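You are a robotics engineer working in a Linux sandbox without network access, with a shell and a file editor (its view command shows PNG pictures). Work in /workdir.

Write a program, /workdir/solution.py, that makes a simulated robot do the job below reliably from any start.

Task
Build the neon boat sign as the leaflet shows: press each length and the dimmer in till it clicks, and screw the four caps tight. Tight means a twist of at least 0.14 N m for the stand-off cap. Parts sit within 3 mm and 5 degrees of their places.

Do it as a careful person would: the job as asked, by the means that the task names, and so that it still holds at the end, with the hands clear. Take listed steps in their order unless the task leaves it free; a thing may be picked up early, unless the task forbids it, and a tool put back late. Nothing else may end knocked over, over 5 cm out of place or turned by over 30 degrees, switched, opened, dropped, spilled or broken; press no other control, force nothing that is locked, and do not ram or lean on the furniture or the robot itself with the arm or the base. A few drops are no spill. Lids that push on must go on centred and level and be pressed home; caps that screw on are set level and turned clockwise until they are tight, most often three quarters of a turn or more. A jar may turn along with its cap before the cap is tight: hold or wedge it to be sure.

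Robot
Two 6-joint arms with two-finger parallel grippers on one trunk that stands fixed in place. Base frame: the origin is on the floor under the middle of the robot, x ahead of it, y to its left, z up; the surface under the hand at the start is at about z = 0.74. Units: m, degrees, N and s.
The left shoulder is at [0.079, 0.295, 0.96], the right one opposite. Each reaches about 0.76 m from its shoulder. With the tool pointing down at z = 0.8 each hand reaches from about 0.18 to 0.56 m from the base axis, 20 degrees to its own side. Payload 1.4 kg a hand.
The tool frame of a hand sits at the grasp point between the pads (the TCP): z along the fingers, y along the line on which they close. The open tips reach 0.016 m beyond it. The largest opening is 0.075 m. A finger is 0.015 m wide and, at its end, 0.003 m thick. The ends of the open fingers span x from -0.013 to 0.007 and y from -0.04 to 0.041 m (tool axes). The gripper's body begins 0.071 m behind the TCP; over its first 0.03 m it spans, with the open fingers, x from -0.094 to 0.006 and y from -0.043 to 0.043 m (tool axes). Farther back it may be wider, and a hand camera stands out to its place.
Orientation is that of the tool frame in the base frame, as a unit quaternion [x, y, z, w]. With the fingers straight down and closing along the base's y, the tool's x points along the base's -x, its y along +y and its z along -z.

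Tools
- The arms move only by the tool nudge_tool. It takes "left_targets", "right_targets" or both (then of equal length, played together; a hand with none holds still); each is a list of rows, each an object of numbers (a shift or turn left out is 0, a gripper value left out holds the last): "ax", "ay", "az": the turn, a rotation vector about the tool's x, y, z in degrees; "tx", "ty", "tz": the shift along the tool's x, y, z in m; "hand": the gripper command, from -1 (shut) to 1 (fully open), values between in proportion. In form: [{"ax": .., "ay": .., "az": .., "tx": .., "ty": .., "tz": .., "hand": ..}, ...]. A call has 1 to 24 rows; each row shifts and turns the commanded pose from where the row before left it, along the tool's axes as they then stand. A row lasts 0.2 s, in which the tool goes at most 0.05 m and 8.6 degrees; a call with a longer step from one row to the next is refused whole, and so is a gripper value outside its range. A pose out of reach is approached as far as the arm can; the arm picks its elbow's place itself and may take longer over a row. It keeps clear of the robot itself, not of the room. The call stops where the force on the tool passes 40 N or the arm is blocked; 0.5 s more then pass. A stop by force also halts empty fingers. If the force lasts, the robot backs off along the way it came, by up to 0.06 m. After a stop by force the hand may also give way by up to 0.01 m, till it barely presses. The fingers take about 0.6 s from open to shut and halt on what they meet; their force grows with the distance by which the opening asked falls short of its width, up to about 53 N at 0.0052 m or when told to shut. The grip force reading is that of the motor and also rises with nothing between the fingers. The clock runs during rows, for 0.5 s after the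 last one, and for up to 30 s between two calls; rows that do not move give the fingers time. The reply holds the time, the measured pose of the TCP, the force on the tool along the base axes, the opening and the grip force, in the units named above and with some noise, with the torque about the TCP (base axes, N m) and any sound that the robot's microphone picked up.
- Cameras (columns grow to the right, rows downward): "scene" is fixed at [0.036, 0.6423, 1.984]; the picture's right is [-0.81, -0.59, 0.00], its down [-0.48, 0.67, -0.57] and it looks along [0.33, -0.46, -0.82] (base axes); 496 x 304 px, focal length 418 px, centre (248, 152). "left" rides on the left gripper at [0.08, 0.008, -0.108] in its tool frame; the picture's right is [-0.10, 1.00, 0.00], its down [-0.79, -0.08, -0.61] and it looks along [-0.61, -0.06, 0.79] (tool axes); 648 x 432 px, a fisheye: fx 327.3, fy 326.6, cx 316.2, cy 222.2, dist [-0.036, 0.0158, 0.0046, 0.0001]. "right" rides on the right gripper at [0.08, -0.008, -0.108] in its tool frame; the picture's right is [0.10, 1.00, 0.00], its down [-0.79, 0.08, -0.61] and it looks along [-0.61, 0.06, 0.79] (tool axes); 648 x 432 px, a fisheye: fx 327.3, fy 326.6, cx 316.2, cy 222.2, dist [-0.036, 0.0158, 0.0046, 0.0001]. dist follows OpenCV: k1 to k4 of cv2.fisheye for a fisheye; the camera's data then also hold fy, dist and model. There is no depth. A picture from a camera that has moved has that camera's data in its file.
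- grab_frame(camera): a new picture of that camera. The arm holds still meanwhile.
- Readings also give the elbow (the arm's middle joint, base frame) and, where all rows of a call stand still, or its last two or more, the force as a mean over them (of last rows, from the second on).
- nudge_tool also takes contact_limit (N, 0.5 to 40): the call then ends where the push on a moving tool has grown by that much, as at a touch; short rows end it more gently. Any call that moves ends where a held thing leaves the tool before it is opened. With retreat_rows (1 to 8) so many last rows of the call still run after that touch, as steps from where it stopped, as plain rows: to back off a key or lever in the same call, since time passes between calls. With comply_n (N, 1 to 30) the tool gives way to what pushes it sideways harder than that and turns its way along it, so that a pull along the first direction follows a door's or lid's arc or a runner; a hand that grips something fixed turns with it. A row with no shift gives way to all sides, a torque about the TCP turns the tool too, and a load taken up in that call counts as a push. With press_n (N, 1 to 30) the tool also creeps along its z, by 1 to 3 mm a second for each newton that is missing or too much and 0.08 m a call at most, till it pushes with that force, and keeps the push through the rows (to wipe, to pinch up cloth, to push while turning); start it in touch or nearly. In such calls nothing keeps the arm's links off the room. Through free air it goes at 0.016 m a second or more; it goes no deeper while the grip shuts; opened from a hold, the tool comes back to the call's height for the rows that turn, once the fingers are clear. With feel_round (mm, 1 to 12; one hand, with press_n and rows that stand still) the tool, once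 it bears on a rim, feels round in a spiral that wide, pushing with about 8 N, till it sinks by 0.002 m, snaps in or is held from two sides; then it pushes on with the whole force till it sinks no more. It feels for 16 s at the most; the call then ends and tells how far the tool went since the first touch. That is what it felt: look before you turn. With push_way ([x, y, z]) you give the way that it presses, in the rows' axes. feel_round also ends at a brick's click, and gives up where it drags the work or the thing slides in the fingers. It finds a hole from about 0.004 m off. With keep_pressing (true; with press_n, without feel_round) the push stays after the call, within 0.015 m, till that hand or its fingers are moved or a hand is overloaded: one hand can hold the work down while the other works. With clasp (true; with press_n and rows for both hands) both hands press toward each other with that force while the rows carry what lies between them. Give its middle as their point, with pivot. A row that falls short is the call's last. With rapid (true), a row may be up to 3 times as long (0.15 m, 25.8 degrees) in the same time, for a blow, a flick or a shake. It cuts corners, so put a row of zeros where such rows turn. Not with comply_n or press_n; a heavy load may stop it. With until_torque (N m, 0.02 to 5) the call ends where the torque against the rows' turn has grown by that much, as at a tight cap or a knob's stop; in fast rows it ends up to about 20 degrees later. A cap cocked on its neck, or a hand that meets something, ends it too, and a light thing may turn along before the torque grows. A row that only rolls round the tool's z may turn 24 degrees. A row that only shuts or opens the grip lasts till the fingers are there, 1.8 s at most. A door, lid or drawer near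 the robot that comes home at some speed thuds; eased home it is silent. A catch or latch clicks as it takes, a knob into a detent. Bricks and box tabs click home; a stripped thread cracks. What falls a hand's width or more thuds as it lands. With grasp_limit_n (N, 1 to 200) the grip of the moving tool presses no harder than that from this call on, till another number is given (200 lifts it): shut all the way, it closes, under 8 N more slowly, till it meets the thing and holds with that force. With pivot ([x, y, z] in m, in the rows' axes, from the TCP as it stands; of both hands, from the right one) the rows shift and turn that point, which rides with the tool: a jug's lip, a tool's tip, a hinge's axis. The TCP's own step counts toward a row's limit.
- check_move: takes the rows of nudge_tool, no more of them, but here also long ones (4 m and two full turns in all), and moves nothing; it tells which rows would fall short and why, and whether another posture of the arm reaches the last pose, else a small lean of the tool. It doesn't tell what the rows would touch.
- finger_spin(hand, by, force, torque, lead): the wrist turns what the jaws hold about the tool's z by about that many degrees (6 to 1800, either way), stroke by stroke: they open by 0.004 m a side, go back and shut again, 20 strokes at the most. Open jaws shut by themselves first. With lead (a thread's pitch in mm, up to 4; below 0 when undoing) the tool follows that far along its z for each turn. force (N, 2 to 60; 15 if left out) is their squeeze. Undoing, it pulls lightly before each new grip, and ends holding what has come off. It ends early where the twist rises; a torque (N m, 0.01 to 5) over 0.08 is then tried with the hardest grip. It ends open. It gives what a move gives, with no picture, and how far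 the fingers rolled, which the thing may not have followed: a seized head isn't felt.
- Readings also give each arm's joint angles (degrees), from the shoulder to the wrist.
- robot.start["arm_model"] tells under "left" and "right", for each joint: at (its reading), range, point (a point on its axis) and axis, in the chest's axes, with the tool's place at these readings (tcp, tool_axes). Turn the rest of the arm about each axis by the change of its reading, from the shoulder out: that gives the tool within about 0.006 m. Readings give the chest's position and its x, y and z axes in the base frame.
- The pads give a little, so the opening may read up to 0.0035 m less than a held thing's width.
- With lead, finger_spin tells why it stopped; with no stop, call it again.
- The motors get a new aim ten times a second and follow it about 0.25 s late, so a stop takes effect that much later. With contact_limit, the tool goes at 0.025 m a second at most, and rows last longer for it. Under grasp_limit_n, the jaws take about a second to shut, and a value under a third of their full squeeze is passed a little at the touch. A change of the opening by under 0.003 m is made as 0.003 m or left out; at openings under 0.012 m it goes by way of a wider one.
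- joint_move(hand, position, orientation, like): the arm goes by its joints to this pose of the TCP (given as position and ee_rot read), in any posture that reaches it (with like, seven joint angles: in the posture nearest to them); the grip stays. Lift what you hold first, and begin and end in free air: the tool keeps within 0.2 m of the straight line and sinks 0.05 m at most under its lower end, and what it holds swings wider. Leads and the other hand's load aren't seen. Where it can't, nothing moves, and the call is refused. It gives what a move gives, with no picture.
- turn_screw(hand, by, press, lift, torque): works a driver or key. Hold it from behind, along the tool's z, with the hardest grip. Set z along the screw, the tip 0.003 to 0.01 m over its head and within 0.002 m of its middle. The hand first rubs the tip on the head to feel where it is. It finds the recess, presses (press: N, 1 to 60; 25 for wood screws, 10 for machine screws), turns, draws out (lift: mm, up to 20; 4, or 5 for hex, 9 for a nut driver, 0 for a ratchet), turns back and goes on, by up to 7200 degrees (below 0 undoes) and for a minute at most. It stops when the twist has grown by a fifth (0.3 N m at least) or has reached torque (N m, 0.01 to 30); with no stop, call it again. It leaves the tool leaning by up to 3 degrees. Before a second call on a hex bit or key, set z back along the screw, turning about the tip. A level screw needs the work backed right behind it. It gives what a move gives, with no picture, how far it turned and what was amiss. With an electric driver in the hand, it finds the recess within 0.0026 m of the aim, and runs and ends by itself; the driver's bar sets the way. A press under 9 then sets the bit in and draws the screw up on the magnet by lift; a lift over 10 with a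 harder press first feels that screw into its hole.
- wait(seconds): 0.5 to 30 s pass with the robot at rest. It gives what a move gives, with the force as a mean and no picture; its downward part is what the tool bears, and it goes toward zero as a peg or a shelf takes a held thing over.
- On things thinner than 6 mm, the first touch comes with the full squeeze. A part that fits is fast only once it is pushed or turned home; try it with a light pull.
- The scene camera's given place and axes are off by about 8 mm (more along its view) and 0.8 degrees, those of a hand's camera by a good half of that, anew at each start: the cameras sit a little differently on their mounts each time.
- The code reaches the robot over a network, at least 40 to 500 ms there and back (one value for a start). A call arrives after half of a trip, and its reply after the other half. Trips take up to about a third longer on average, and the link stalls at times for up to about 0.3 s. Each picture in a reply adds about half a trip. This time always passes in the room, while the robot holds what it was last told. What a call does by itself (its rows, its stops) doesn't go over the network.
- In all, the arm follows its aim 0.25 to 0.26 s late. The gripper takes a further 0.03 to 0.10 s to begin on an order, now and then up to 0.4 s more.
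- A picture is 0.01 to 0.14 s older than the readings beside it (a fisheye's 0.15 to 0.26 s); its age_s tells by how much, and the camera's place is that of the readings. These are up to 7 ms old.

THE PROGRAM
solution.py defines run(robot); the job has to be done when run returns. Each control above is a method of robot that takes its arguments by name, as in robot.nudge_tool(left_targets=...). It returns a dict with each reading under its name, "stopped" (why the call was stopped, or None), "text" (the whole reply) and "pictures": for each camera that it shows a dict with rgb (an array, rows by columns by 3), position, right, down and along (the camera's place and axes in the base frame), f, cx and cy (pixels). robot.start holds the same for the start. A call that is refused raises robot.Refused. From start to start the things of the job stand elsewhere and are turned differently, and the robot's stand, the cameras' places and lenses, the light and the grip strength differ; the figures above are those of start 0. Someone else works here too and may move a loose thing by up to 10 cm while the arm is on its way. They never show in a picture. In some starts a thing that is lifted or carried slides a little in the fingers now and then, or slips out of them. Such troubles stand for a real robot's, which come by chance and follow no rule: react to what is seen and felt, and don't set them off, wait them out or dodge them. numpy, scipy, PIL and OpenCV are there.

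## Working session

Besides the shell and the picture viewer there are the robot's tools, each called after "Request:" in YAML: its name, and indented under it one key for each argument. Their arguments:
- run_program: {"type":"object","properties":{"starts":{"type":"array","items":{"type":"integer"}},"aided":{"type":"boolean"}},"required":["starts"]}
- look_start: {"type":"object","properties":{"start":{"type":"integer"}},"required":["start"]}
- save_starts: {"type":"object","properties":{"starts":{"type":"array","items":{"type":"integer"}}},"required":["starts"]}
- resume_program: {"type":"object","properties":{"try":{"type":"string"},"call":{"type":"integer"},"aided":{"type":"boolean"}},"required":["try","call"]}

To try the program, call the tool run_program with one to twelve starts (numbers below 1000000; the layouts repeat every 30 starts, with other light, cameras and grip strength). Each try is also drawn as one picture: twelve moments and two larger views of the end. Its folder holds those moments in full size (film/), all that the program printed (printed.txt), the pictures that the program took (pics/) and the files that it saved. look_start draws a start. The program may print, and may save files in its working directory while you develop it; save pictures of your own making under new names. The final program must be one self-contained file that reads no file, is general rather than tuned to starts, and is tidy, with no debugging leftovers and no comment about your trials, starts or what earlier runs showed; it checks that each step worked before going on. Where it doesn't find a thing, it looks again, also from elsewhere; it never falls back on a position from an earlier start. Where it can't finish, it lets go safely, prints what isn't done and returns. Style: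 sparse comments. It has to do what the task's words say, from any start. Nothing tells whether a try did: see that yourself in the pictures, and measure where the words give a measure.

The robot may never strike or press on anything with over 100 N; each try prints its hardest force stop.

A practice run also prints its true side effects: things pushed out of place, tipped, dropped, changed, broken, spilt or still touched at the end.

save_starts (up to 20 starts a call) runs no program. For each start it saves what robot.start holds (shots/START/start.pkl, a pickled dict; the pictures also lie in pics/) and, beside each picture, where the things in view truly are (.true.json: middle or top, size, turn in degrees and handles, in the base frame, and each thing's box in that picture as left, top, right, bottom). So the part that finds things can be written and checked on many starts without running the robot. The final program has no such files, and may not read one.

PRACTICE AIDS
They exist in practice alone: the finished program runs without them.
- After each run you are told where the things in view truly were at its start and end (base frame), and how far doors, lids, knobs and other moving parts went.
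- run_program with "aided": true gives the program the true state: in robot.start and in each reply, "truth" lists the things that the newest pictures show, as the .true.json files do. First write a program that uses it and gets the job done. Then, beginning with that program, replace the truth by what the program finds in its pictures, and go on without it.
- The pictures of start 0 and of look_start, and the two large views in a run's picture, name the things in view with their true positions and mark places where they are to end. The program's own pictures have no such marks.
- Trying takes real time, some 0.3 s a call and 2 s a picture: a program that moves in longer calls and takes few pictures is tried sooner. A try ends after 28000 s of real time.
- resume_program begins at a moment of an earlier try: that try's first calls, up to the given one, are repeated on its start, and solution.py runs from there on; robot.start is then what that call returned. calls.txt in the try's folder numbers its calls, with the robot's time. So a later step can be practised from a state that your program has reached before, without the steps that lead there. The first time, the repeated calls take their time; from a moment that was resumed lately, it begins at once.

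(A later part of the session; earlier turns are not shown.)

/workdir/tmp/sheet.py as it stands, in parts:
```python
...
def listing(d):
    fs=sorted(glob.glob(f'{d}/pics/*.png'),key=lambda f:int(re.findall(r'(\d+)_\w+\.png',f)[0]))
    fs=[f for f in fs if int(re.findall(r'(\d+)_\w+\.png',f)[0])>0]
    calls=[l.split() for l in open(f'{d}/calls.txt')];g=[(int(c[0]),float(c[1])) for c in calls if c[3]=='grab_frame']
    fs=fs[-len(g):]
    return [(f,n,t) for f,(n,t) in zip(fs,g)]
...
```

View /workdir/tmp/s121a.png

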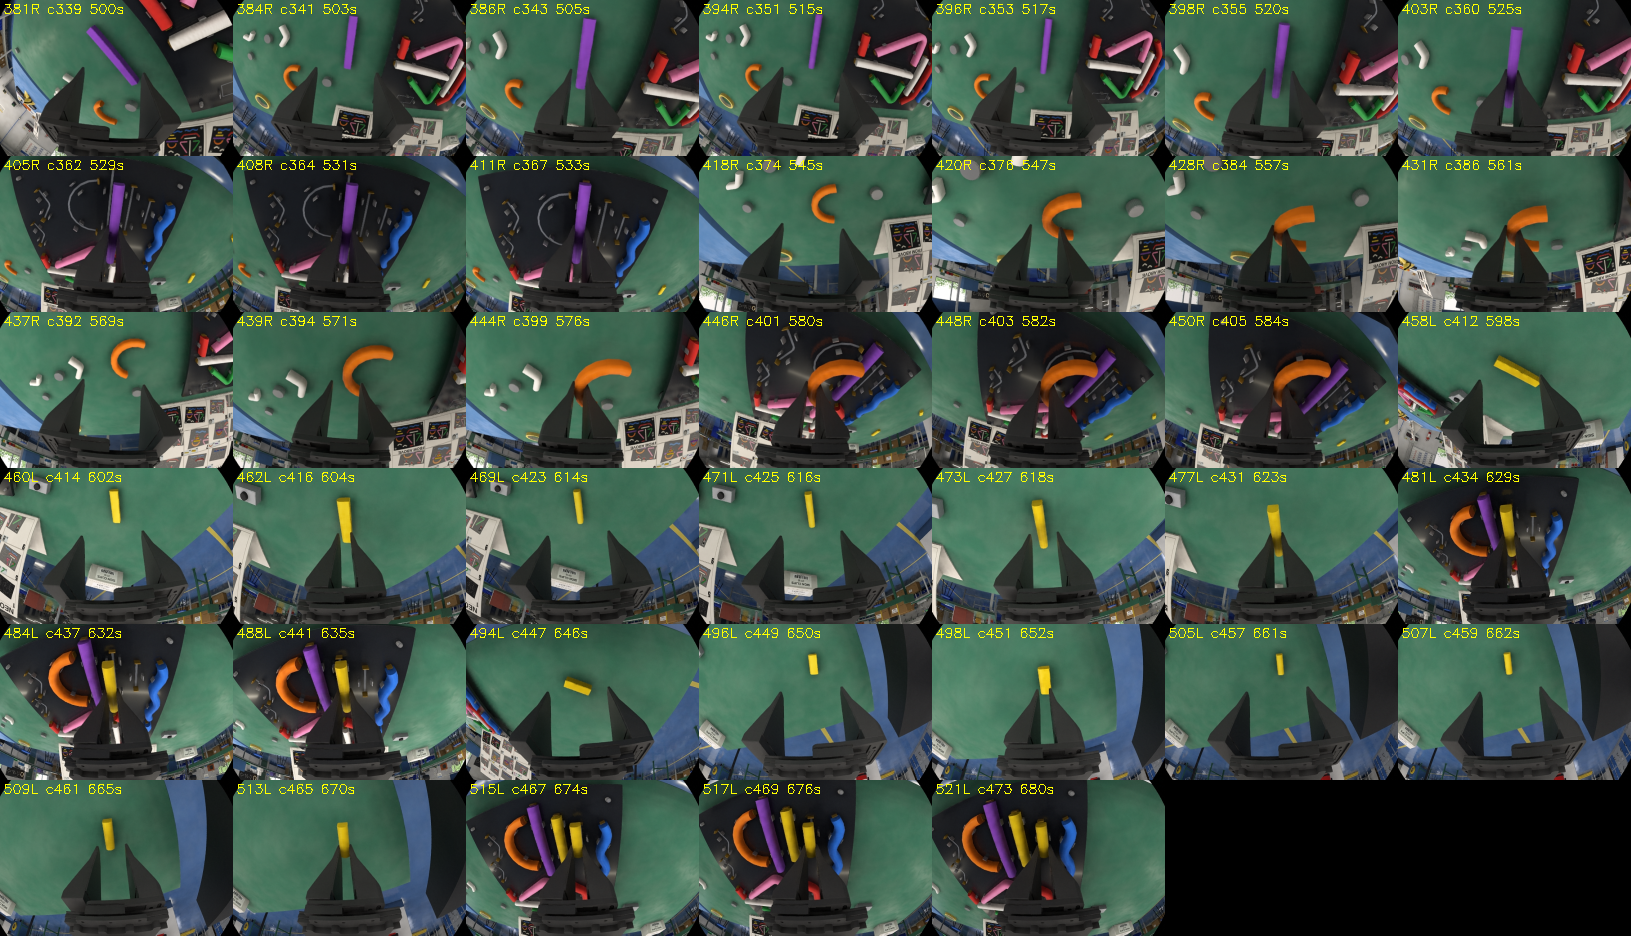

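View /workdir/tmp/s121b.png

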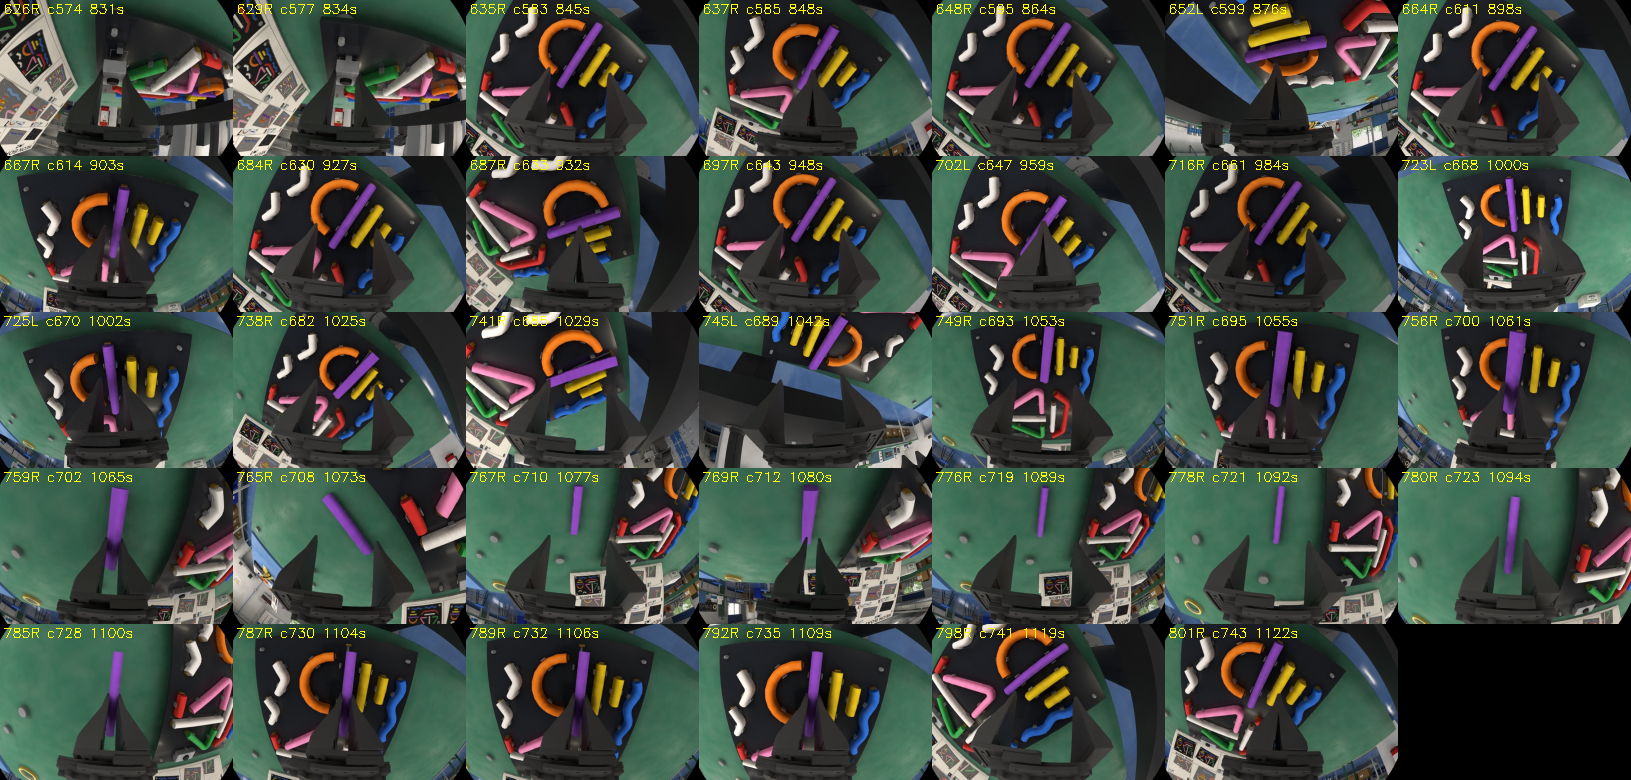

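```bash
cd /workdir && grep -rIl "\bpop\b" runs/*/printed.txt | head; grep -rIh "\bpop\b" runs/*/printed.txt | cut -c1-400 | head -8; grep -n "'loose'" solution.py | cut -c1-170; grep -n "^class Place" -A12 src/20_shapes.py; python3 - <<'E'
import sys;sys.path.insert(0,'/workdir/tmp')
from sheet import listing
L=listing('runs/037_start118');print(len(L));print([(f.split('/')[-1][:-4],n,int(t)) for f,n,t in L if t>1700][::6])
E
python3 tmp/sheet.py runs/037_start118 tmp/s118a.png 1750 3000 4 8 .32
```

```text
1302:                place.state = 'loose'
1731:            min(seated, key=lambda p: norm(apply(self.bench.board @ p.seat, p.shape.line) - self.sounds[0][1]).min()).state = 'loose'
2218:        place.state, place.turned = 'loose', 0
2319:                place.state = 'loose' if place.state == 'empty' else place.state
2498:                if planned or any(place.state == 'loose' for place in places):
2518:            if place.state == 'loose':
130:class Place:
131-    """Where a part belongs on the board, and the clips that take it."""
132-
133-    def __init__(self, shape, x, y, clips=(), yaw=0):
134-        self.shape, self.seat = shape, flat_pose(x * MM, y * MM, SEAT_HEIGHT, yaw)
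135-        self.clips, self.state = np.reshape(clips, (-1, 2)) * MM, 'empty'
136-        self.turned, self.tries = 0, 0
137-
138-
139-def make_places():
140-    """The leaflet's steps, in their order."""
141-    u, a = np.linspace(-58, 58, 117), np.linspace(0, np.pi, 90)
142-    wave = make_length('wave', 'blue', np.c_[u, 4.9 * np.sin(u * np.pi / 29)], (0, 180))
473
[('1128_right', 1062, 1709), ('1147_right', 1081, 1738), ('1162_right', 1096, 1757), ('1212_right', 1145, 1875), ('1246_right', 1178, 1938), ('1261_right', 1193, 1957), ('1318_right', 1249, 2084), ('1364_right', 1294, 2166), ('1388_left', 1318, 2205), ('1436_left', 1365, 2296), ('1483_left', 1411, 2416), ('1505_right', 1432, 2462), ('1518_right', 1445, 2492), ('1536_left', 1463, 2547), ('1555_left', 1481, 2603), ('1569_right', 1495, 2642), ('1584_right', 1510, 2677), ('1600_right', 1526, 2726), ('1619_right', 1544, 2786), ('1633_left', 1558, 2824), ('1646_right', 1571, 2859), ('1663_right', 1587, 2916), ('1681_right', 1605, 2977), ('1694_left', 1618, 3014), ('1708_right', 1631, 3046), ('1720_right', 1643, 3084), ('1732_right', 1655, 3118), ('1750_right', 1673, 3182), ('1768_left', 1690, 3238), ('1781_right', 1703, 3281), ('1793_right', 1715, 3314), ('1811_left', 1732, 3375), ('1829_left', 1750, 3436), ('1841_left', 1762, 3471), ('1856_right', 1777, 3512), ('1874_left', 1794, 3575), ('1892_left', 1812, 3634), ('1904_left', 1824, 3669)]
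473 32
```

View /workdir/tmp/s118a.png

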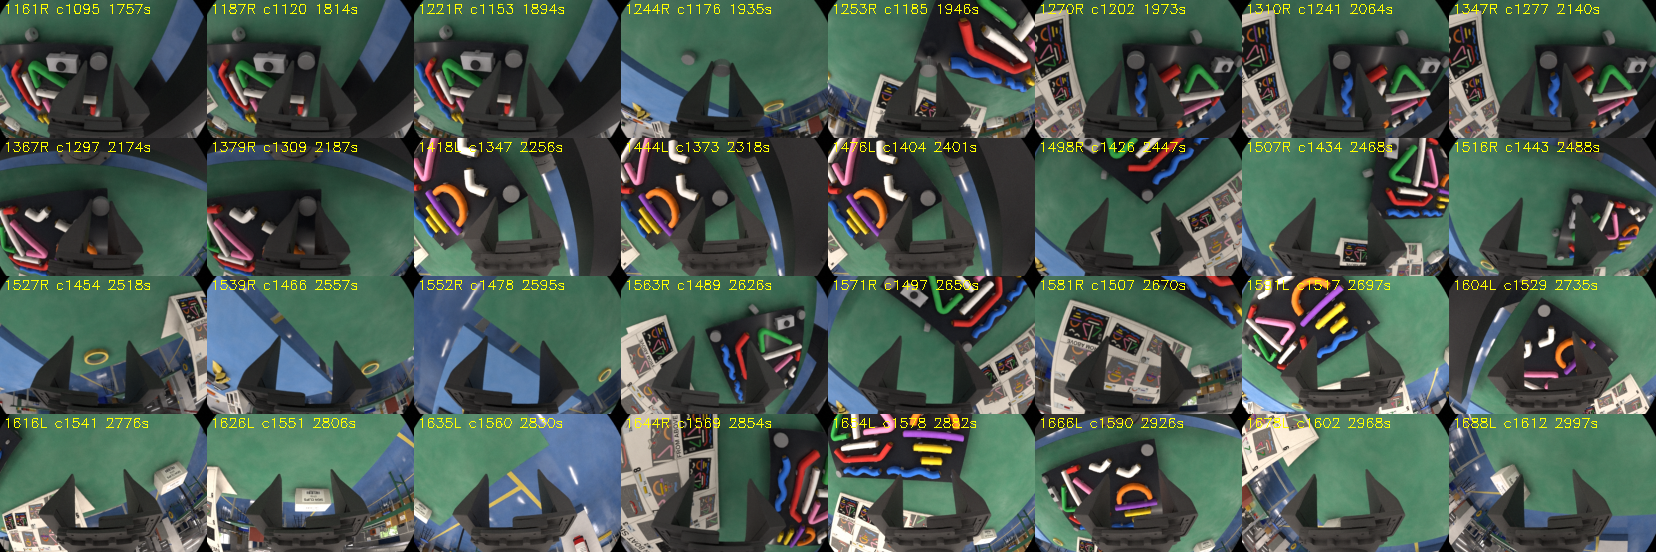

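```bash
cd /workdir && sed -n 283,470p src/30_vision.py; grep -n "on_rim" src/*.py | cut -c1-220
```

```text
def spun(points, yaws):
    return apply(pose(turn(2, np.asarray(yaws, float))), points)[..., :2]


def align_board(picture, places, guess):
    """Slides, turns and scales the pattern of lines and parts till it lies on the picture."""
    step, half = 0.002, np.array([0.28, 0.24])
    at = picture.pixels(guess, plane_points(half, step))
    light = cv2.morphologyEx(sample(picture.hsv[..., 2], at), cv2.MORPH_TOPHAT, disc(5))
    image = cv2.GaussianBlur(np.minimum(light, 30) * sample(picture.clear, at), (0, 0), 1.3)
    points = np.concatenate([apply(p.seat, p.shape.line[::2]) for p in places])
    scales, yaws = grid(np.arange(0.88, 1.13, 0.04), np.arange(-6, 7, 2)).T
    scores, cells = best_match(image, half / step + grid(*[np.arange(-24, 25, 2)] * 2),
                               spun(points, yaws) * scales[:, None, None] / step, np.ones(len(points)))
    best, eye = scores.argmax(), apply(inv(guess), picture.camera[:3, 3])
    return guess @ pose(turn(2, yaws[best]), eye + (np.r_[cells[best] * step - half, 0] - eye) / scales[best])


def find_board_near(picture, places, guesses):
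    fits = [fit_board(picture, places, align_board(picture, places, g), (0.03,) * 3 + (5,) * 3, (10, 8, 6, 4, 3, 3))
            for g in guesses]
    best = max(fits, key=lambda f: f.count)
    return best if best.count > 90 and best.share > 0.6 else None


def search_board(picture, places):
    """Looks for the board anywhere on the table; gives its fit or None."""
    step, half, middle = 0.012, np.array([0.48, 0.66]), flat_pose(0.45, 0, BOARD_Z, 0)
    at = picture.pixels(middle, plane_points(half, step))
    dark = ((picture.hsv[..., 2] < 85) & (picture.mask('table') + picture.mask('floor') == 0)).astype(np.float32)
    image = sample(cv2.blur((dark - picture.mask('table')) * picture.clear, (7, 7)), at)
    points, yaws = plane_points((0.21, 0.165), 0.03).reshape(-1, 3), np.arange(0, 180, 5)
    outside = (abs(points[:, :2]) - BOARD_HALF).max(1)
    scores, cells = best_match(image, grid(np.arange(20, 61), np.arange(20, 91)), spun(points, yaws) / step,
                               -np.sign(outside.round(3)))
    crosswise = abs((yaws - yaws[scores.argmax()]) % 180 - 90) < 45
    for best in (scores.argmax(), np.where(crosswise, scores, -np.inf).argmax()):
        fit = find_board_near(picture, places, [middle @ flat_pose(*cells[best] * step - half, 0, yaws[best] + about)
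                                                for about in (0, 180)])
        if fit:
            return fit
    return None


# ---------------------------------------------------------------- seeing the parts

TABLE = flat_pose(0.5, 0, TABLE_Z, 0)
TABLE_HALF, CELL = (0.42, 0.84), 0.003
STRAY_Z = BOARD_Z + 0.007
WIDE = (16, 10, 6, 4, 3)


class Thing:
    """A loose part: from how far away it was seen, the places that it does not fit, and how often it has been moved."""

    def __init__(self, shape, frame, distance=0.6):
        self.shape, self.pose, self.distance = shape, settled(frame), distance
        self.foot_known, self.misfits, self.carries = False, [], 0


def is_raised(frame):
    return frame[2, 3] > TABLE_Z + 0.012


def settled(frame):
    return frame if is_raised(frame) else flat_pose(*frame[:2, 3], TABLE_Z, yaw_of(frame))


@functools.cache
def pattern(shape):
    """Points on a part (weight 1) and around it (negative), from the middle of its line, for a number of yaws."""
    points = plane_points((shape.radius + 0.012,) * 2, 0.002).reshape(-1, 3)
    away = norm(points[:, None] - shape.line).min(1) - shape.width / 2
    if shape.width > 0.025:
        away = np.maximum(away, abs(points[:, 0]) - shape.line[-1, 0])
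    inside, around = points[away < -0.001][::5], points[abs(away - 0.009) < 0.002][::5]
    anchor = shape.line[len(shape.line) // 2]
    yaws = np.arange(0, 1 if len(shape.line) == 1 else 360 // len(shape.turns), 7.5)
    return (yaws, spun(anchor[None], yaws)[:, 0], spun(np.r_[inside, around] - anchor, yaws) / CELL,
            np.r_[np.ones(len(inside)), np.full(len(around), -0.5)])


def fit_resting(picture, shape, guess, reaches=(8, 5, 3, 3)):
    """Fits a loose part in each way that it may rest: on its foot, a straight one on either side, a cap on its top or rim."""
    def fit(shape, yaw=0):
        return shape, fit_shape([picture], shape, guess @ pose(turn(2, yaw)), spreads, reaches)

    upright, height = shape.upright, 0.001 + 0.007 * norm(guess[:3, 3] - picture.camera[:3, 3])
    spreads = (0.02, 0.02, 0.006, 8, 8, 20) if is_raised(guess) else (0.02, 0.02, height, 0.3, 0.3, 20)
    ways = [fit(upright)]
    if upright.on_side:
        ways += [fit(upright.on_side, yaw) for yaw in (0, 180)]
    if upright.name == 'cap' and shows_hole(picture, ways[0][1].pose):
        ways[0] = upright.upturned, ways[0][1]
    if shape.name == 'standing cap':
        ways.append(likeliest([fit(shape, yaw) for yaw in range(-90, 90, 30)]))
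    return ways


def shows_hole(picture, frame):
    """Whether a cap has its dark hole on top."""
    rim = TOPS['cap'][0]
    inner, outer = (np.median(sample(picture.hsv[..., 2], picture.pixels(frame, rim[None] * (r, r, 1)))) for r in (0.1, 0.6))
    return inner < 0.7 * outer


def likeliest(ways, expected=None):
    return min(ways, key=lambda way: way[1].misfit * (0.55 if way[0] is expected else 1))


def shows_crease(picture, shape, frame):
    """Whether a length on its side has the sharp edge of its foot where this pose puts it."""
    to_camera, edge = inv(picture.camera) @ frame, shape.line[1:-1] + (0, 0.0075, 0.012)
    across = unit(np.cross(inv(to_camera)[:3, 3] - edge, (1, 0, 0)))
    light = np.median(sample(picture.rgb.sum(-1), profiles(picture, to_camera, edge, across, 3)[0]), 0)
    log('  crease %.2f'%np.log(light[:-6] / light[6:]).max()) #dbg
    return (light[:-6] / light[6:]).max() > 1.25


def top_view(picture, height):
    """Where the cells of the table top lie in the picture, and which of them it shows well."""
    points = apply(shifted(TABLE, height * UP), plane_points(TABLE_HALF, CELL))
    at = picture.pixels(np.eye(4), points)
    rays = picture.camera[:3, 3] - points
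    distance = norm(rays)
    return at, sample(picture.clear, at) * (distance < 0.6) * (rays[..., 2] > 0.4 * distance)


def tint(shape):
    return 'grey' if shape.colour in ('white', 'steel') else shape.colour


def find_parts(picture, shapes, skip, level=TABLE_Z):
    """The parts that the picture shows whole at this level, outside the cells to be skipped."""
    at, clear = top_view(picture, level - TABLE_Z + 0.008)
    things = []
    for colour in sorted({tint(s) for s in shapes}):
        kinds = [s for s in shapes if tint(s) == colour]
        member = sample(picture.mask(colour), at) * clear * ~skip
        table = sample(picture.mask('table') if level == TABLE_Z else 1 - picture.mask(colour), at) * clear
        image = np.float32(member - table)
        blobs = cv2.morphologyEx(np.uint8(member > 0.5), cv2.MORPH_OPEN, np.ones((2, 2), np.uint8))
        count, labels, boxes, _ = cv2.connectedComponentsWithStats(blobs)
        for label in range(1, count):
            x, y, w, h, area = boxes[label]
            if area > 1500 or table[max(y - 3, 0):y + h + 3, max(x - 3, 0):x + w + 3].sum() < 2 * (w + h):
                continue
            blob = cv2.dilate(np.uint8(labels[y:y + h, x:x + w] == label), disc(1))
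            cells = np.argwhere(blob)[:, ::-1] + (x, y)
            for _ in range(3):
                thing = (image[cells[:, 1], cells[:, 0]] > 0.5).sum() > 20 and match_blob(picture, kinds, image, cells, level)
                if not thing:
                    break
                things.append(thing)
                line = apply(inv(TABLE) @ thing.pose, thing.shape.line)[:, :2]
                cells = cells[norm(cells[:, None] * CELL - TABLE_HALF - line).min(1) > thing.shape.width / 2 + 0.012]
    return things


def match_blob(picture, kinds, image, cells, level):
    """Explains a blob, or a piece of it, by the kind of part that fits best."""
    matches = []
    for shape in kinds:
        yaws, anchors, points, weights = pattern(shape)
        scores, at = best_match(image, cells[::1 + len(cells) // 150], points, weights)
        best = scores.argmax()
        if scores[best] > 0.55 * abs(weights).sum():
            x, y = TABLE[:2, 3] + at[best] * CELL - TABLE_HALF - anchors[best]
            matches.append((scores[best], shape, flat_pose(x, y, level, yaws[best])))
    for _, shape, guess in sorted(matches, key=lambda m: -m[0])[:2]:
        shape, fit = likeliest(fit_resting(picture, shape, guess))
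        if abs(fit.pose[2, 3] - level) < (0.016 if is_raised(guess) else 0.009) and is_whole(picture, shape, fit.pose):
            return Thing(shape, fit.pose, norm(fit.pose[:3, 3] - picture.camera[:3, 3]))
    return None


def is_whole(picture, shape, frame):
    """Whether the part's outline shows all round; on the open table, at both its ends too."""
    _, _, offset, _, found, _, _ = shape_edges(picture, frame, shape, 3)
    good, end = found & (abs(offset) < 1.5), outline_in(picture, frame, shape)[2]
    if is_raised(frame):
        return good.mean() > 0.6
    ends_show = all(good[end == e].sum() >= 0.55 * (end == e).sum() for e in (1, 2))
    return good.mean() > (0.87 if shape.name == 'cap' else 0.7) and ends_show


src/20_shapes.py:51:        self.upright, self.on_side, self.on_rim = self, None, None
src/20_shapes.py:106:    cap.on_rim = Shape('standing cap', 'steel', apply(pose(turn(1, 90), (-0.006, 0, 0.012)), rings), cap.line, cap.width)
src/20_shapes.py:107:    cap.on_rim.upright = cap
src/50_bench.py:142:        kinds = list({p.shape: 0 for p in self.places}) + ([stray.on_rim] if stray and stray.on_rim else [])
src/50_bench.py:163:        found = find_parts(picture, [*filter(None, (shape, shape.on_rim))], self.off_board(self.cells) > 0.03, STRAY_Z)
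src/85_caps.py:65:        steps = [(held_at, cap.upturned)] * int(held_at > SWING[-1] + 10) + [(SWING[0], cap.on_rim)]
```

```bash
cd /workdir && cat src/60_plan.py; python3 tmp/sheet.py runs/037_start118 tmp/s118b.png 2420 2480 1 5 .5; python3 tmp/sheet.py runs/037_start118 tmp/s118c.png 1620 1730 1 6 .42
```

```text
# ---------------------------------------------------------------- planning grasps

PITCHES = (-30, -15, 0, 12, 24, 33, 41, 47, 52)
ROLLS, SKEWS = (0, -7, 7, -13, 13, -20, 20), (0, -16, 16, -30, 30, -40, 40, -49, 49, -57, 57)  # for parts that lie awkwardly
PAD = np.array([(x, 0, z) for x, z in grid(np.arange(-20, 6.5, 0.5), np.arange(0, 16.1, 0.5)) if x > -4.5 - 0.9 * (16 - z)]) * MM
GAP = 0.0045  # between an open finger and the part
HOVER = 0.04
SHORT = 0.045  # lengths up to this may be seated by their ends
EASY_ROLL = 3.2  # the cost up to which a length is rolled where it lies
BY_ENDS = 0.5
RAKING = 6  # what a rake costs at least
SPREAD = np.linspace(0.013, 0.063, 6)  # openings by which one finger draws a length from its side onto its foot


def grip_sites(shape, askew):
    """Where a part can be gripped: points, the headings of the pads there, the spans between them, and the room to an end."""
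    if len(shape.line) == 1:
        count = 15 if shape.name == 'cap' else 1
        return np.zeros((count, 3)), 12 * np.arange(count), np.full(count, shape.width), np.ones(count)
    line = resample(shape.line, 0.002)
    picks = np.unique(np.linspace(2, len(line) - 3, min(len(line) - 4, 19 if askew else 25)).round().astype(int))
    headings = np.degrees(np.arctan2(*tangents(line)[picks, 1::-1].T))
    sites = line[picks], headings, np.full(len(picks), shape.width), 0.002 * np.minimum(picks, len(line) - 1 - picks)
    if 0 < shape.length < (0.055 if askew else SHORT):
        ends = np.outer((0, -1, 1), (0, 0.3 * shape.width - 0.0002, 0)), [90] * 3, [shape.length] * 3, [1] * 3
        return [np.concatenate([across, lengthwise[:1 + 2 * askew]]) for across, lengthwise in zip(sites, ends)]
    return sites


def lowest_pad(pitch):
    """How far ahead of the tool's origin the lower part of a pad lies, and how far below it the pad ends."""
    pad = PAD @ (turn(1, -pitch) @ DOWN).T
    return pad[pad[:, 2] < pad[:, 2].min() + 0.0065, 0].mean(), -pad[:, 2].min()


class Grasps:
    """Tool poses in a part's frame, before and after the fingers have squared it up, with openings and costs."""

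    def __init__(self, shape, askew=False):
        rolls, skews = (ROLLS, SKEWS if len(shape.line) > 1 else (0,)) if askew else ((0,), (0,))
        pitches = PITCHES + (28, 37, 44, 50, 54) * askew
        tips = (0.0025, 0.0058) if shape.radius < 0.04 else (0.0025,)
        sites = grip_sites(shape, askew)
        site, about, pitch, roll, skew, tip = grid(range(len(sites[0])), (0, 180), pitches, rolls, skews, tips).T
        sites, headings, span, room = (a[site.astype(int)] for a in sites)
        by_ends = span > shape.width
        roll, skew = roll * np.sqrt(0.012 / span), np.where(by_ends, 0.3 * skew, skew)
        slant, sine, cosine = np.sin(np.radians(abs(roll))), np.sin(np.radians(abs(skew))), np.cos(np.radians(skew))
        across = (span + np.where(pitch > 30, 0.018, 0.011) * sine) / cosine
        opening = np.round(across + 2 * GAP, 3)
        high = tip > 0.0055
        tip = np.maximum(tip + 0.002 * by_ends, 0.0012 + (GAP + 0.0027) * slant)
        bite = shape.height - tip - across * slant  # of the upper finger
        ahead, below = np.array([*map(lowest_pad, pitches)])[(pitch[:, None] == pitches).argmax(1)].T
        rise = (tip + across / 2 * slant - 0.007) / np.cos(np.radians(roll)) + below
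        centre = pose(turn(2, headings), sites + 0.007 * UP)
        hand = pose(turn(2, about)) @ pose(turn(1, -pitch) @ DOWN, np.c_[-ahead, 0 * rise, rise])
        cost = (((pitch - 5) / 38) ** 2 + 2 * (pitch > 50) + high + (skew / np.where(pitch > 30, 12, 14)) ** 2 + (roll / 9) ** 2
                + 3 * (bite < 0.0045) + (norm(sites - shape.centre) / 0.06) ** 2)
        end_on = (by_ends.any() and not askew) * ((pitch - 20).clip(0) / 12) ** 2  # the camera then sees little of it
        cost += np.where(by_ends, BY_ENDS + 2 * sites.any(1) + (skew / 7) ** 2, grip_flaws(shape, sites) + end_on)
        sound = (bite > (0.0028 if shape.name == 'cap' else 0.004)) & (room > across / 2 * sine + 0.003) & (opening < WIDE_OPEN)
        self.tools, self.squared = (centre @ pose(turn(2, skew) @ turn(0, roll)) @ hand)[sound], (centre @ hand)[sound]
        self.sites, self.opening, self.cost = sites[sound], opening[sound], cost[sound]


def grip_flaws(shape, sites):
    """Costs for gripping in a tight bend or at the very end."""
    if len(shape.line) == 1:
        return 0
    line, (sites, back) = resample(shape.line, 0.002), np.unique(sites, axis=0, return_inverse=True)
    near = norm(sites[:, None] - line) < 0.008
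    along = tangents(line)
    bend = np.array([angle_between(along[n][0], along[n][-1]) for n in near])
    return ((bend / 40) ** 2 + 0.25 * (8 - near.sum(1)).clip(0) ** 1.5)[back.ravel()]


grasps_for = functools.lru_cache(4)(Grasps)


@functools.cache
def touches_for(shape):
    """Poses in which one fingertip lies on a length's upper side, near its foot, and leaves it room to roll."""
    about, skew, pitch, roll, along = grid((0, 180), (0, -15, 15, -30, 30), (-15, 0, 12, 24), (0, 8, 16), (-0.3, 0, 0.3)).T
    rot = turn(2, skew) @ turn(0, -roll) @ turn(2, about) @ turn(1, -pitch) @ DOWN
    points = apply(pose(rot), np.where(about[:, None, None], *(finger(FINGER_POINTS, side, SPREAD[0]) for side in (-1, 1))))
    flat, early, late = (points @ turn(0, -angle)[:, 2] for angle in (0, 20, 60))
    rows, corner = np.arange(len(rot)), early.argmin(1)
    clear = (flat.min(1) > flat[rows, corner] - 0.001) & (late.min(1) > late[rows, corner] - 0.001)
    spots = np.c_[along * shape.line[-1, 0], np.tile((0.0018, 0.012), (len(rot), 1))]
    cost = ((pitch - 5) / 38) ** 2 + (skew / 25) ** 2 + ((roll - 6) / 12) ** 2 + 2 * abs(along)
    return pose(rot, spots - points[rows, corner])[clear], cost[clear]


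@functools.cache
def pokes_for(shape, pitches=PITCHES):
    """Poses, openings and costs for pressing a part about its middle: with shut fingertips, or one at each end of a chord."""
    sites = []
    for a, b in itertools.combinations_with_replacement(shape.line[1:-1], 2):
        span, off = norm(b - a), norm((a + b) / 2 - shape.centre)
        if off < 0.025 if span == 0 else off < 0.005 and shape.width + 0.008 < span < WIDE_OPEN + 0.003:
            headings = np.degrees(np.arctan2(*(b - a)[1::-1])) + np.array([90, 270]) if span else np.arange(0, 360, 20)
            sites += [(*(a + b)[:2] / 2, heading, max(round(span - 0.003, 3), 0), off) for heading in headings]
    (x, y, heading, opening, off), pitch = np.repeat(sites, len(pitches), 0).T, np.tile(pitches, len(sites))
    hands = pose(turn(1, -np.array(pitches)) @ DOWN)
    hands[:, :3, 3] = [-p[p[:, 2] < p[:, 2].min() + 0.0005].mean(0) for p in apply(hands, fingers(0))]
    tools = flat_pose(x, y, shape.height, heading) @ np.tile(hands, (len(sites), 1, 1))
    return tools, opening, (pitch / 30) ** 2 + (off / 0.006) ** 2 + (opening / 0.06) ** 2


def weakness(arm, tools, wanted):
    """A cost for poses in which the arm cannot press hard."""
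    cost, slants = np.zeros(wanted.shape), grid(*[(-0.15, 0, 0.15)] * 2, (-1,))
    cost[wanted] = 0.2 * arm.pushes(arm.sagged_joints(tools[wanted]), tools[wanted][:, :3, 3], 30, STEADY_LEAD, slants)[1].min(-1)
    return cost


def strain(arm, tools, lift=HOVER):
    """A cost for joints near their limits and a hand near the body, at the poses or above them; infinite out of reach."""
    cost = 0
    for q in (arm.sagged_joints(tools), arm.sagged_joints(shifted(tools, lift * UP))):
        margin = np.nan_to_num(np.minimum(q - arm.low, arm.high - q), nan=-1)
        near = np.sum((1 - margin / (12, 12, 28, 12, 12, 12)).clip(0) ** 2, -1)
        room = np.where(margin.min(-1) > 3, 1.0, 0.0)
        close = (room > 0) & (tools[..., 0, 3] < 0.36)
        room[close] = off_body(arm.hand, q[close])
        cost = np.maximum(cost, np.where(room > 0, 4 * near + (q[..., 5] / 130) ** 2 + (4 - room / 0.007).clip(0) ** 2, np.inf))
    return cost


def clearances(relief, arm, tools, openings, wanted):
    """The hand's clearance at the wanted poses, each with its opening."""
    room = np.full(wanted.shape, -1.0)
    openings = np.broadcast_to(openings, wanted.shape)
    for opening in np.unique(openings[wanted]):
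        chosen = wanted & (openings == opening)
        room[chosen] = relief.clearance(arm, tools[chosen], opening)
    return room


def rate(relief, arm, tools, openings):
    cost = strain(arm, tools)
    return np.where(clearances(relief, arm, tools, openings, np.isfinite(cost)) > 0.0005, cost, np.inf)


def rate_seats(bench, relief, arm, place, holds):
    """For tool poses in the part's frame: the cost of seating it, the part's pose there, and how far short of home it stays."""
    shape = place.shape
    yaw, lean = grid(shape.turns, (0, -5, 5, -10, 10, -16, 16, -23, 23) if shape.on_side else (0,)).T
    slope = np.sin(np.radians(lean))
    seats = bench.board @ place.seat @ pose(turn(2, yaw)) @ pose(turn(0, lean), np.c_[0 * slope, 3 * slope, 6 * abs(slope)] * MM)
    tools = seats @ holds[:, None]
    cost = strain(arm, tools) + 0.8 * (lean != 0) + (lean / 6) ** 2
    room = np.minimum(*(clearances(relief, arm, tools, shape.span(holds)[:, None] + gap, np.isfinite(cost)) for gap in (0, 0.006)))
    short = (0.0008 - room).clip(0)
    cost = np.where(short < 0.0075, cost + (short > 0) + (short / 0.004) ** 2 + weakness(arm, tools, short < 0.0075), np.inf)
    best = cost.argmin(1)
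    rows = np.arange(len(holds))
    return cost[rows, best], seats[best], short[rows, best]


def lever(shape, sites):
    """A cost for grips far from a part's middle, which tilt it when it is pressed."""
    off = norm(sites - shape.centre)
    return (off ** 2 - off.min() ** 2) / 0.014 ** 2


def repeats(failed, arm, holds):
    """A cost for holds like those that have failed."""
    gaps = [untwist(inv(move.hold) @ holds) / np.repeat((0.02, 0.4), 3) for move in failed if move.arm is arm]
    return sum(1.5 * np.exp(-norm(gap) ** 2) for gap in gaps)


def diverse(cost, grasps, count):
    """Indices of cheap grasps that differ from one another."""
    chosen, cost = [], cost.copy()
    while len(chosen) < count and np.isfinite(cost.min()):
        chosen.append(cost.argmin())
        alike = np.einsum('ij,nij->n', grasps.tools[chosen[-1], :3, :3], grasps.tools[:, :3, :3]) > 2.9
        cost[alike] += 1.5
        cost[chosen[-1]] = np.inf
    return chosen


def set_down(shape, hold, tip=0):
    """The tool's pose, from a spot on the table, at which the held part (tipped by pitching the hand) or a finger meets it."""
    tipped = pose(Rotation.from_rotvec(-np.radians(tip) * hold[:3, 1]).as_matrix()) @ pose(None, -shape.height / 2 * UP)
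    points = apply(tipped, np.r_[shape.points, apply(hold, fingers(shape.span(hold) + 0.003))])
    return shifted(tipped @ hold, -points[:, 2].min() * UP)


def homeward(arm, frame):
    return (arm_root(arm.hand) - frame[:3, 3]) * (1, 1, 0)


class Move:
    """What an arm is to do with a part: 'seat' it, 'roll' it onto its foot, 'carry' it to a spot on the table,
    'rake' it nearer, 'flip' it over, or press it home, by a 'poke' or a 'regrip'."""

    def __init__(self, kind, cost, arm, thing, hold, squared=None, opening=0, spot=None):
        self.kind, self.cost, self.arm, self.thing = kind, cost, arm, thing
        self.hold, self.squared, self.opening, self.spot = hold, squared, opening, spot
        self.origin = thing and thing.pose[:3, 3]


def cheapest(moves):
    return min((move for move in moves if move and np.isfinite(move.cost)), key=lambda move: move.cost, default=None)


def plan_press(bench, arms, place, failed):
    """Plans how to press a part that lies loose in its place; each kind of move that has failed counts against it."""
    shape, relief, moves = place.shape, Relief(bench), []
    grasps = grasps_for(shape)
    kinds = {'poke': pokes_for(shape), 'regrip': (grasps.tools, grasps.opening - 0.002, grasps.cost + lever(shape, grasps.sites) + 3)}
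    for arm, (kind, (holds, openings, cost)) in itertools.product(arms, kinds.items()):
        tools = bench.board @ place.seat @ holds
        cost = cost + rate(relief, arm, shifted(tools, (kind == 'poke') * MM * UP), openings) + repeats(failed, arm, holds)
        cost += weakness(arm, tools, np.isfinite(cost)) + sum(1.5 + (move.arm is arm) for move in failed if move.kind == kind)
        moves.append(Move(kind, cost.min(), arm, None, holds[cost.argmin()], opening=openings[cost.argmin()]))
    return cheapest(moves)


class Planner:
    """Plans the next move that brings a loose part to its place."""

    def __init__(self, bench, arms, thing, place, failed=()):
        self.bench, self.arms, self.thing, self.place, self.failed = bench, arms, thing, place, failed
        self.relief, self.emptied = Relief(bench), Relief(bench, thing)
        self.final = grasps_for(place.shape)
        self.seat_costs = {arm: self.final.cost + self.seating(arm) for arm in arms}

    def seating(self, arm):
        cost = rate_seats(self.bench, self.emptied, arm, self.place, self.final.tools)[0]
        return cost + lever(self.place.shape, self.final.sites) + repeats(self.failed, arm, self.final.tools)

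    def best(self):
        if self.thing.shape is not self.place.shape and self.place.shape.name == 'cap':
            return cheapest([self.flip(), self.rake()])
        if self.thing.shape is not self.place.shape:
            roll = self.roll(self.thing.pose)
            if roll and roll.cost < EASY_ROLL + 2 * self.thing.carries:
                return roll
            return cheapest([self.carry(False) or roll, self.rake()])
        direct = None if is_raised(self.thing.pose) else cheapest(map(self.direct, self.arms))
        least = min(cost.min() for cost in self.seat_costs.values())
        if direct and direct.cost < least + 3 + 2 * self.thing.carries:
            return direct
        return cheapest([direct, self.carry(True), self.rake(least + 2.5)]) or self.carry(False)

    def direct(self, arm):
        cost = rate(self.relief, arm, self.thing.pose @ self.final.tools, self.final.opening) + self.seat_costs[arm]
        best = cost.argmin()
        return Move('seat', cost[best], arm, self.thing, self.final.tools[best], self.final.squared[best], self.final.opening[best])

    def has_room(self, lies, way, length):
        swept = apply(lies, self.thing.shape.line)[:, None] + np.outer(np.arange(0, length, 0.004), way)
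        return self.emptied.room_below(self.emptied.fine, swept.reshape(-1, 3)) > -0.002 and self.bench.is_on_table(swept)

    def rake(self, later=0):
        """For a part near the end of an arm's reach: the shut fingers reach over it and draw it in."""
        lies, shape, moves = self.thing.pose, self.thing.shape, []
        arm = min(self.arms, key=lambda arm: norm(homeward(arm, lies)))
        home, sites = homeward(arm, lies), shape.line[len(shape.line) // 2 % 3::3]
        if norm(home) < 0.6 or is_raised(lies):
            return None
        site, beyond, pitch, spin = grid(range(len(sites)), shape.width / 2 + np.array([4, 8, 12, 17, 23]) * MM,
                                         (24, 35, 44, 51, 57), (0, -45, 45, -70, 70, -90, 90)).T
        sites, hands = sites[site.astype(int)], pose(turn(1, -pitch) @ DOWN @ turn(2, spin))
        points = apply(hands, fingers(0))
        lowest = points[np.arange(len(points)), points[..., 2].argmin(1)]
        hands = shifted(hands, np.c_[beyond, 0 * beyond, 0 * beyond + 0.002] - lowest)
        for heading in (0, -18, 18, -36, 36):
            outward = turn(2, np.degrees(np.arctan2(-home[1], -home[0])) + heading)
            length = next((d for d in (0.07, 0.055, 0.04, 0.025) if self.has_room(lies, -outward[:, 0], d + 0.022)), 0)
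            if length:
                starts, way = pose(outward, apply(lies, sites)) @ hands, -length * outward[:, 0]
                cost = (strain(arm, starts) + strain(arm, shifted(starts, way))) / 2 + repeats(self.failed, arm, inv(lies) @ starts)
                for part in (0, 0.35, 0.7, 1):
                    cost[clearances(self.emptied, arm, shifted(starts, part * way), 0, np.isfinite(cost)) < 0] = np.inf
                propped = -clearances(self.relief, arm, starts, 0, np.isfinite(cost)).clip(None, 0)  # on the part, short of the table
                cost += (np.where(propped < shape.height - 0.002, (propped / 0.005) ** 2, np.inf) + ((pitch - 30) / 20) ** 2
                         + (spin / 120) ** 2 + beyond / 0.02 + (norm(sites - shape.centre) / 0.03) ** 2
                         + (heading / 30) ** 2 + (0.07 - length) / 0.02 + RAKING + later)
                start = starts[cost.argmin()]
                moves.append(Move('rake', cost.min(), arm, self.thing, inv(lies) @ start, spot=inv(lies) @ shifted(start, way)))
        return cheapest(moves)

    def roll(self, lies):
        shape = self.thing.shape
        if not self.has_room(lies, lies[:3, 1], 0.026):
            return None
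        holds, cost = touches_for(shape)
        tools, moves = shifted(lies @ holds, -0.003 * UP), []
        cost = cost + sum(1.5 for move in self.failed if move.kind == 'roll' and norm(move.origin - lies[:3, 3]) < 0.05)
        for arm in self.arms:
            cramped = (0.27 - norm(tools[:, :2, 3] - arm_root(arm.hand)[:2])).clip(0)  # there the shoulder presses askew
            costs = cost + (cramped / 0.04) ** 2 + strain(arm, tools) + repeats(self.failed, arm, holds)
            for opening in np.arange(SPREAD[0], SPREAD[-1] + 0.006, 0.005):
                costs[clearances(self.emptied, arm, tools, opening, np.isfinite(costs)) < 0] = np.inf
            moves.append(Move('roll', costs.min(), arm, self.thing, holds[costs.argmin()], opening=SPREAD[0]))
        return cheapest(moves)

    def rolls_easily(self, lies):
        roll = self.roll(lies)
        return roll and roll.cost < EASY_ROLL - 1

    def picks(self):
        grasps = grasps_for(self.thing.shape, True)
        return [rate(self.relief, arm, self.thing.pose @ grasps.tools, grasps.opening) + grasps.cost
                + repeats(self.failed, arm, grasps.tools) for arm in self.arms]

    def flip(self):
        grasps, moves = grasps_for(self.thing.shape, True), []
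        for arm, cost in zip(self.arms, self.picks):
            best = cost.argmin()
            moves.append(Move('flip', cost[best] + 2.5, arm, self.thing, grasps.tools[best], grasps.squared[best],
                              grasps.opening[best]))
        return cheapest(moves)

    def carry(self, last):
        """A move on the table: the last one before seating, or else one toward a handier spot."""
        shape, (spots, crowded) = self.thing.shape, self.bench.free_spots(self.thing.shape, self.thing)
        finals = [(arm, i) for arm in self.arms for i in diverse(self.seat_costs[arm], self.final, 4)]
        if not finals or not len(spots):
            return None
        if last:
            after = np.array([self.seat_costs[arm][i] + strain(arm, spots @ self.final.tools[i]) for arm, i in finals])
        else:
            root = arm_root(min(finals, key=lambda f: self.seat_costs[f[0]][f[1]])[0].hand)
            after = (abs(norm(spots[:, :2, 3] - root[:2]) - 0.36)[None] / 0.05) ** 1.5
        chance = self.thing.carries * np.random.default_rng(self.thing.carries).random(len(spots))
        worth = after.min(0) + crowded + 2 * norm(spots[:, :2, 3] - self.thing.pose[:2, 3]) + chance
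        order = np.argsort(worth)[:np.isfinite(worth).sum()]
        spots, worth, follow = spots[order], worth[order], after.argmin(0)[order]
        grasps, options = grasps_for(shape, True), []
        for arm, picks in zip(self.arms, self.picks):
            for index in diverse(picks, grasps, 4):
                hold = set_down(shape, grasps.squared[index])
                cost = picks[index] + worth + strain(arm, spots @ hold)
                options += [(cost[s], arm, index, hold, s) for s in np.argsort(cost)[:150] if np.isfinite(cost[s])]
        for cost, arm, index, hold, s in sorted(options, key=lambda o: o[0]):
            checks = [(arm, hold)] + [(a, self.final.tools[i]) for a, i in finals[follow[s]:follow[s] + last]]
            if (all(self.emptied.clearance(a, shifted(spots[s] @ h, MM * UP), shape.span(h) + 0.01) > 0 for a, h in checks)
                    and (shape is not shape.upright.on_side or self.rolls_easily(spots[s]))):
                return Move('carry', cost + 2.5, arm, self.thing, grasps.tools[index], grasps.squared[index],
                            grasps.opening[index], spots[s])
        return None


def plan_move(bench, arms, thing, place, failed):
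    """The next move for a part, or one that takes a neighbour out of its way if that is a great help."""
    move = Planner(bench, arms, thing, place, failed).best()
    cost = move.cost if move else np.inf
    neighbours = [t for t in bench.things if t is not thing and t.carries < 3 and apart(t, thing) < 0.07] if cost > 12 else []
    for other in sorted(neighbours, key=lambda other: apart(other, thing)):
        freed = Planner(bench.without(other), arms, thing, place, failed).best()
        if freed and freed.cost + 5 < cost:
            its_place = next(p for p in bench.places if p.shape is other.shape.upright)
            clearing = Planner(bench, arms, other, its_place, failed).carry(False)
            if clearing and clearing.cost < cost:
                return clearing
    return move
473 9
473 19
```

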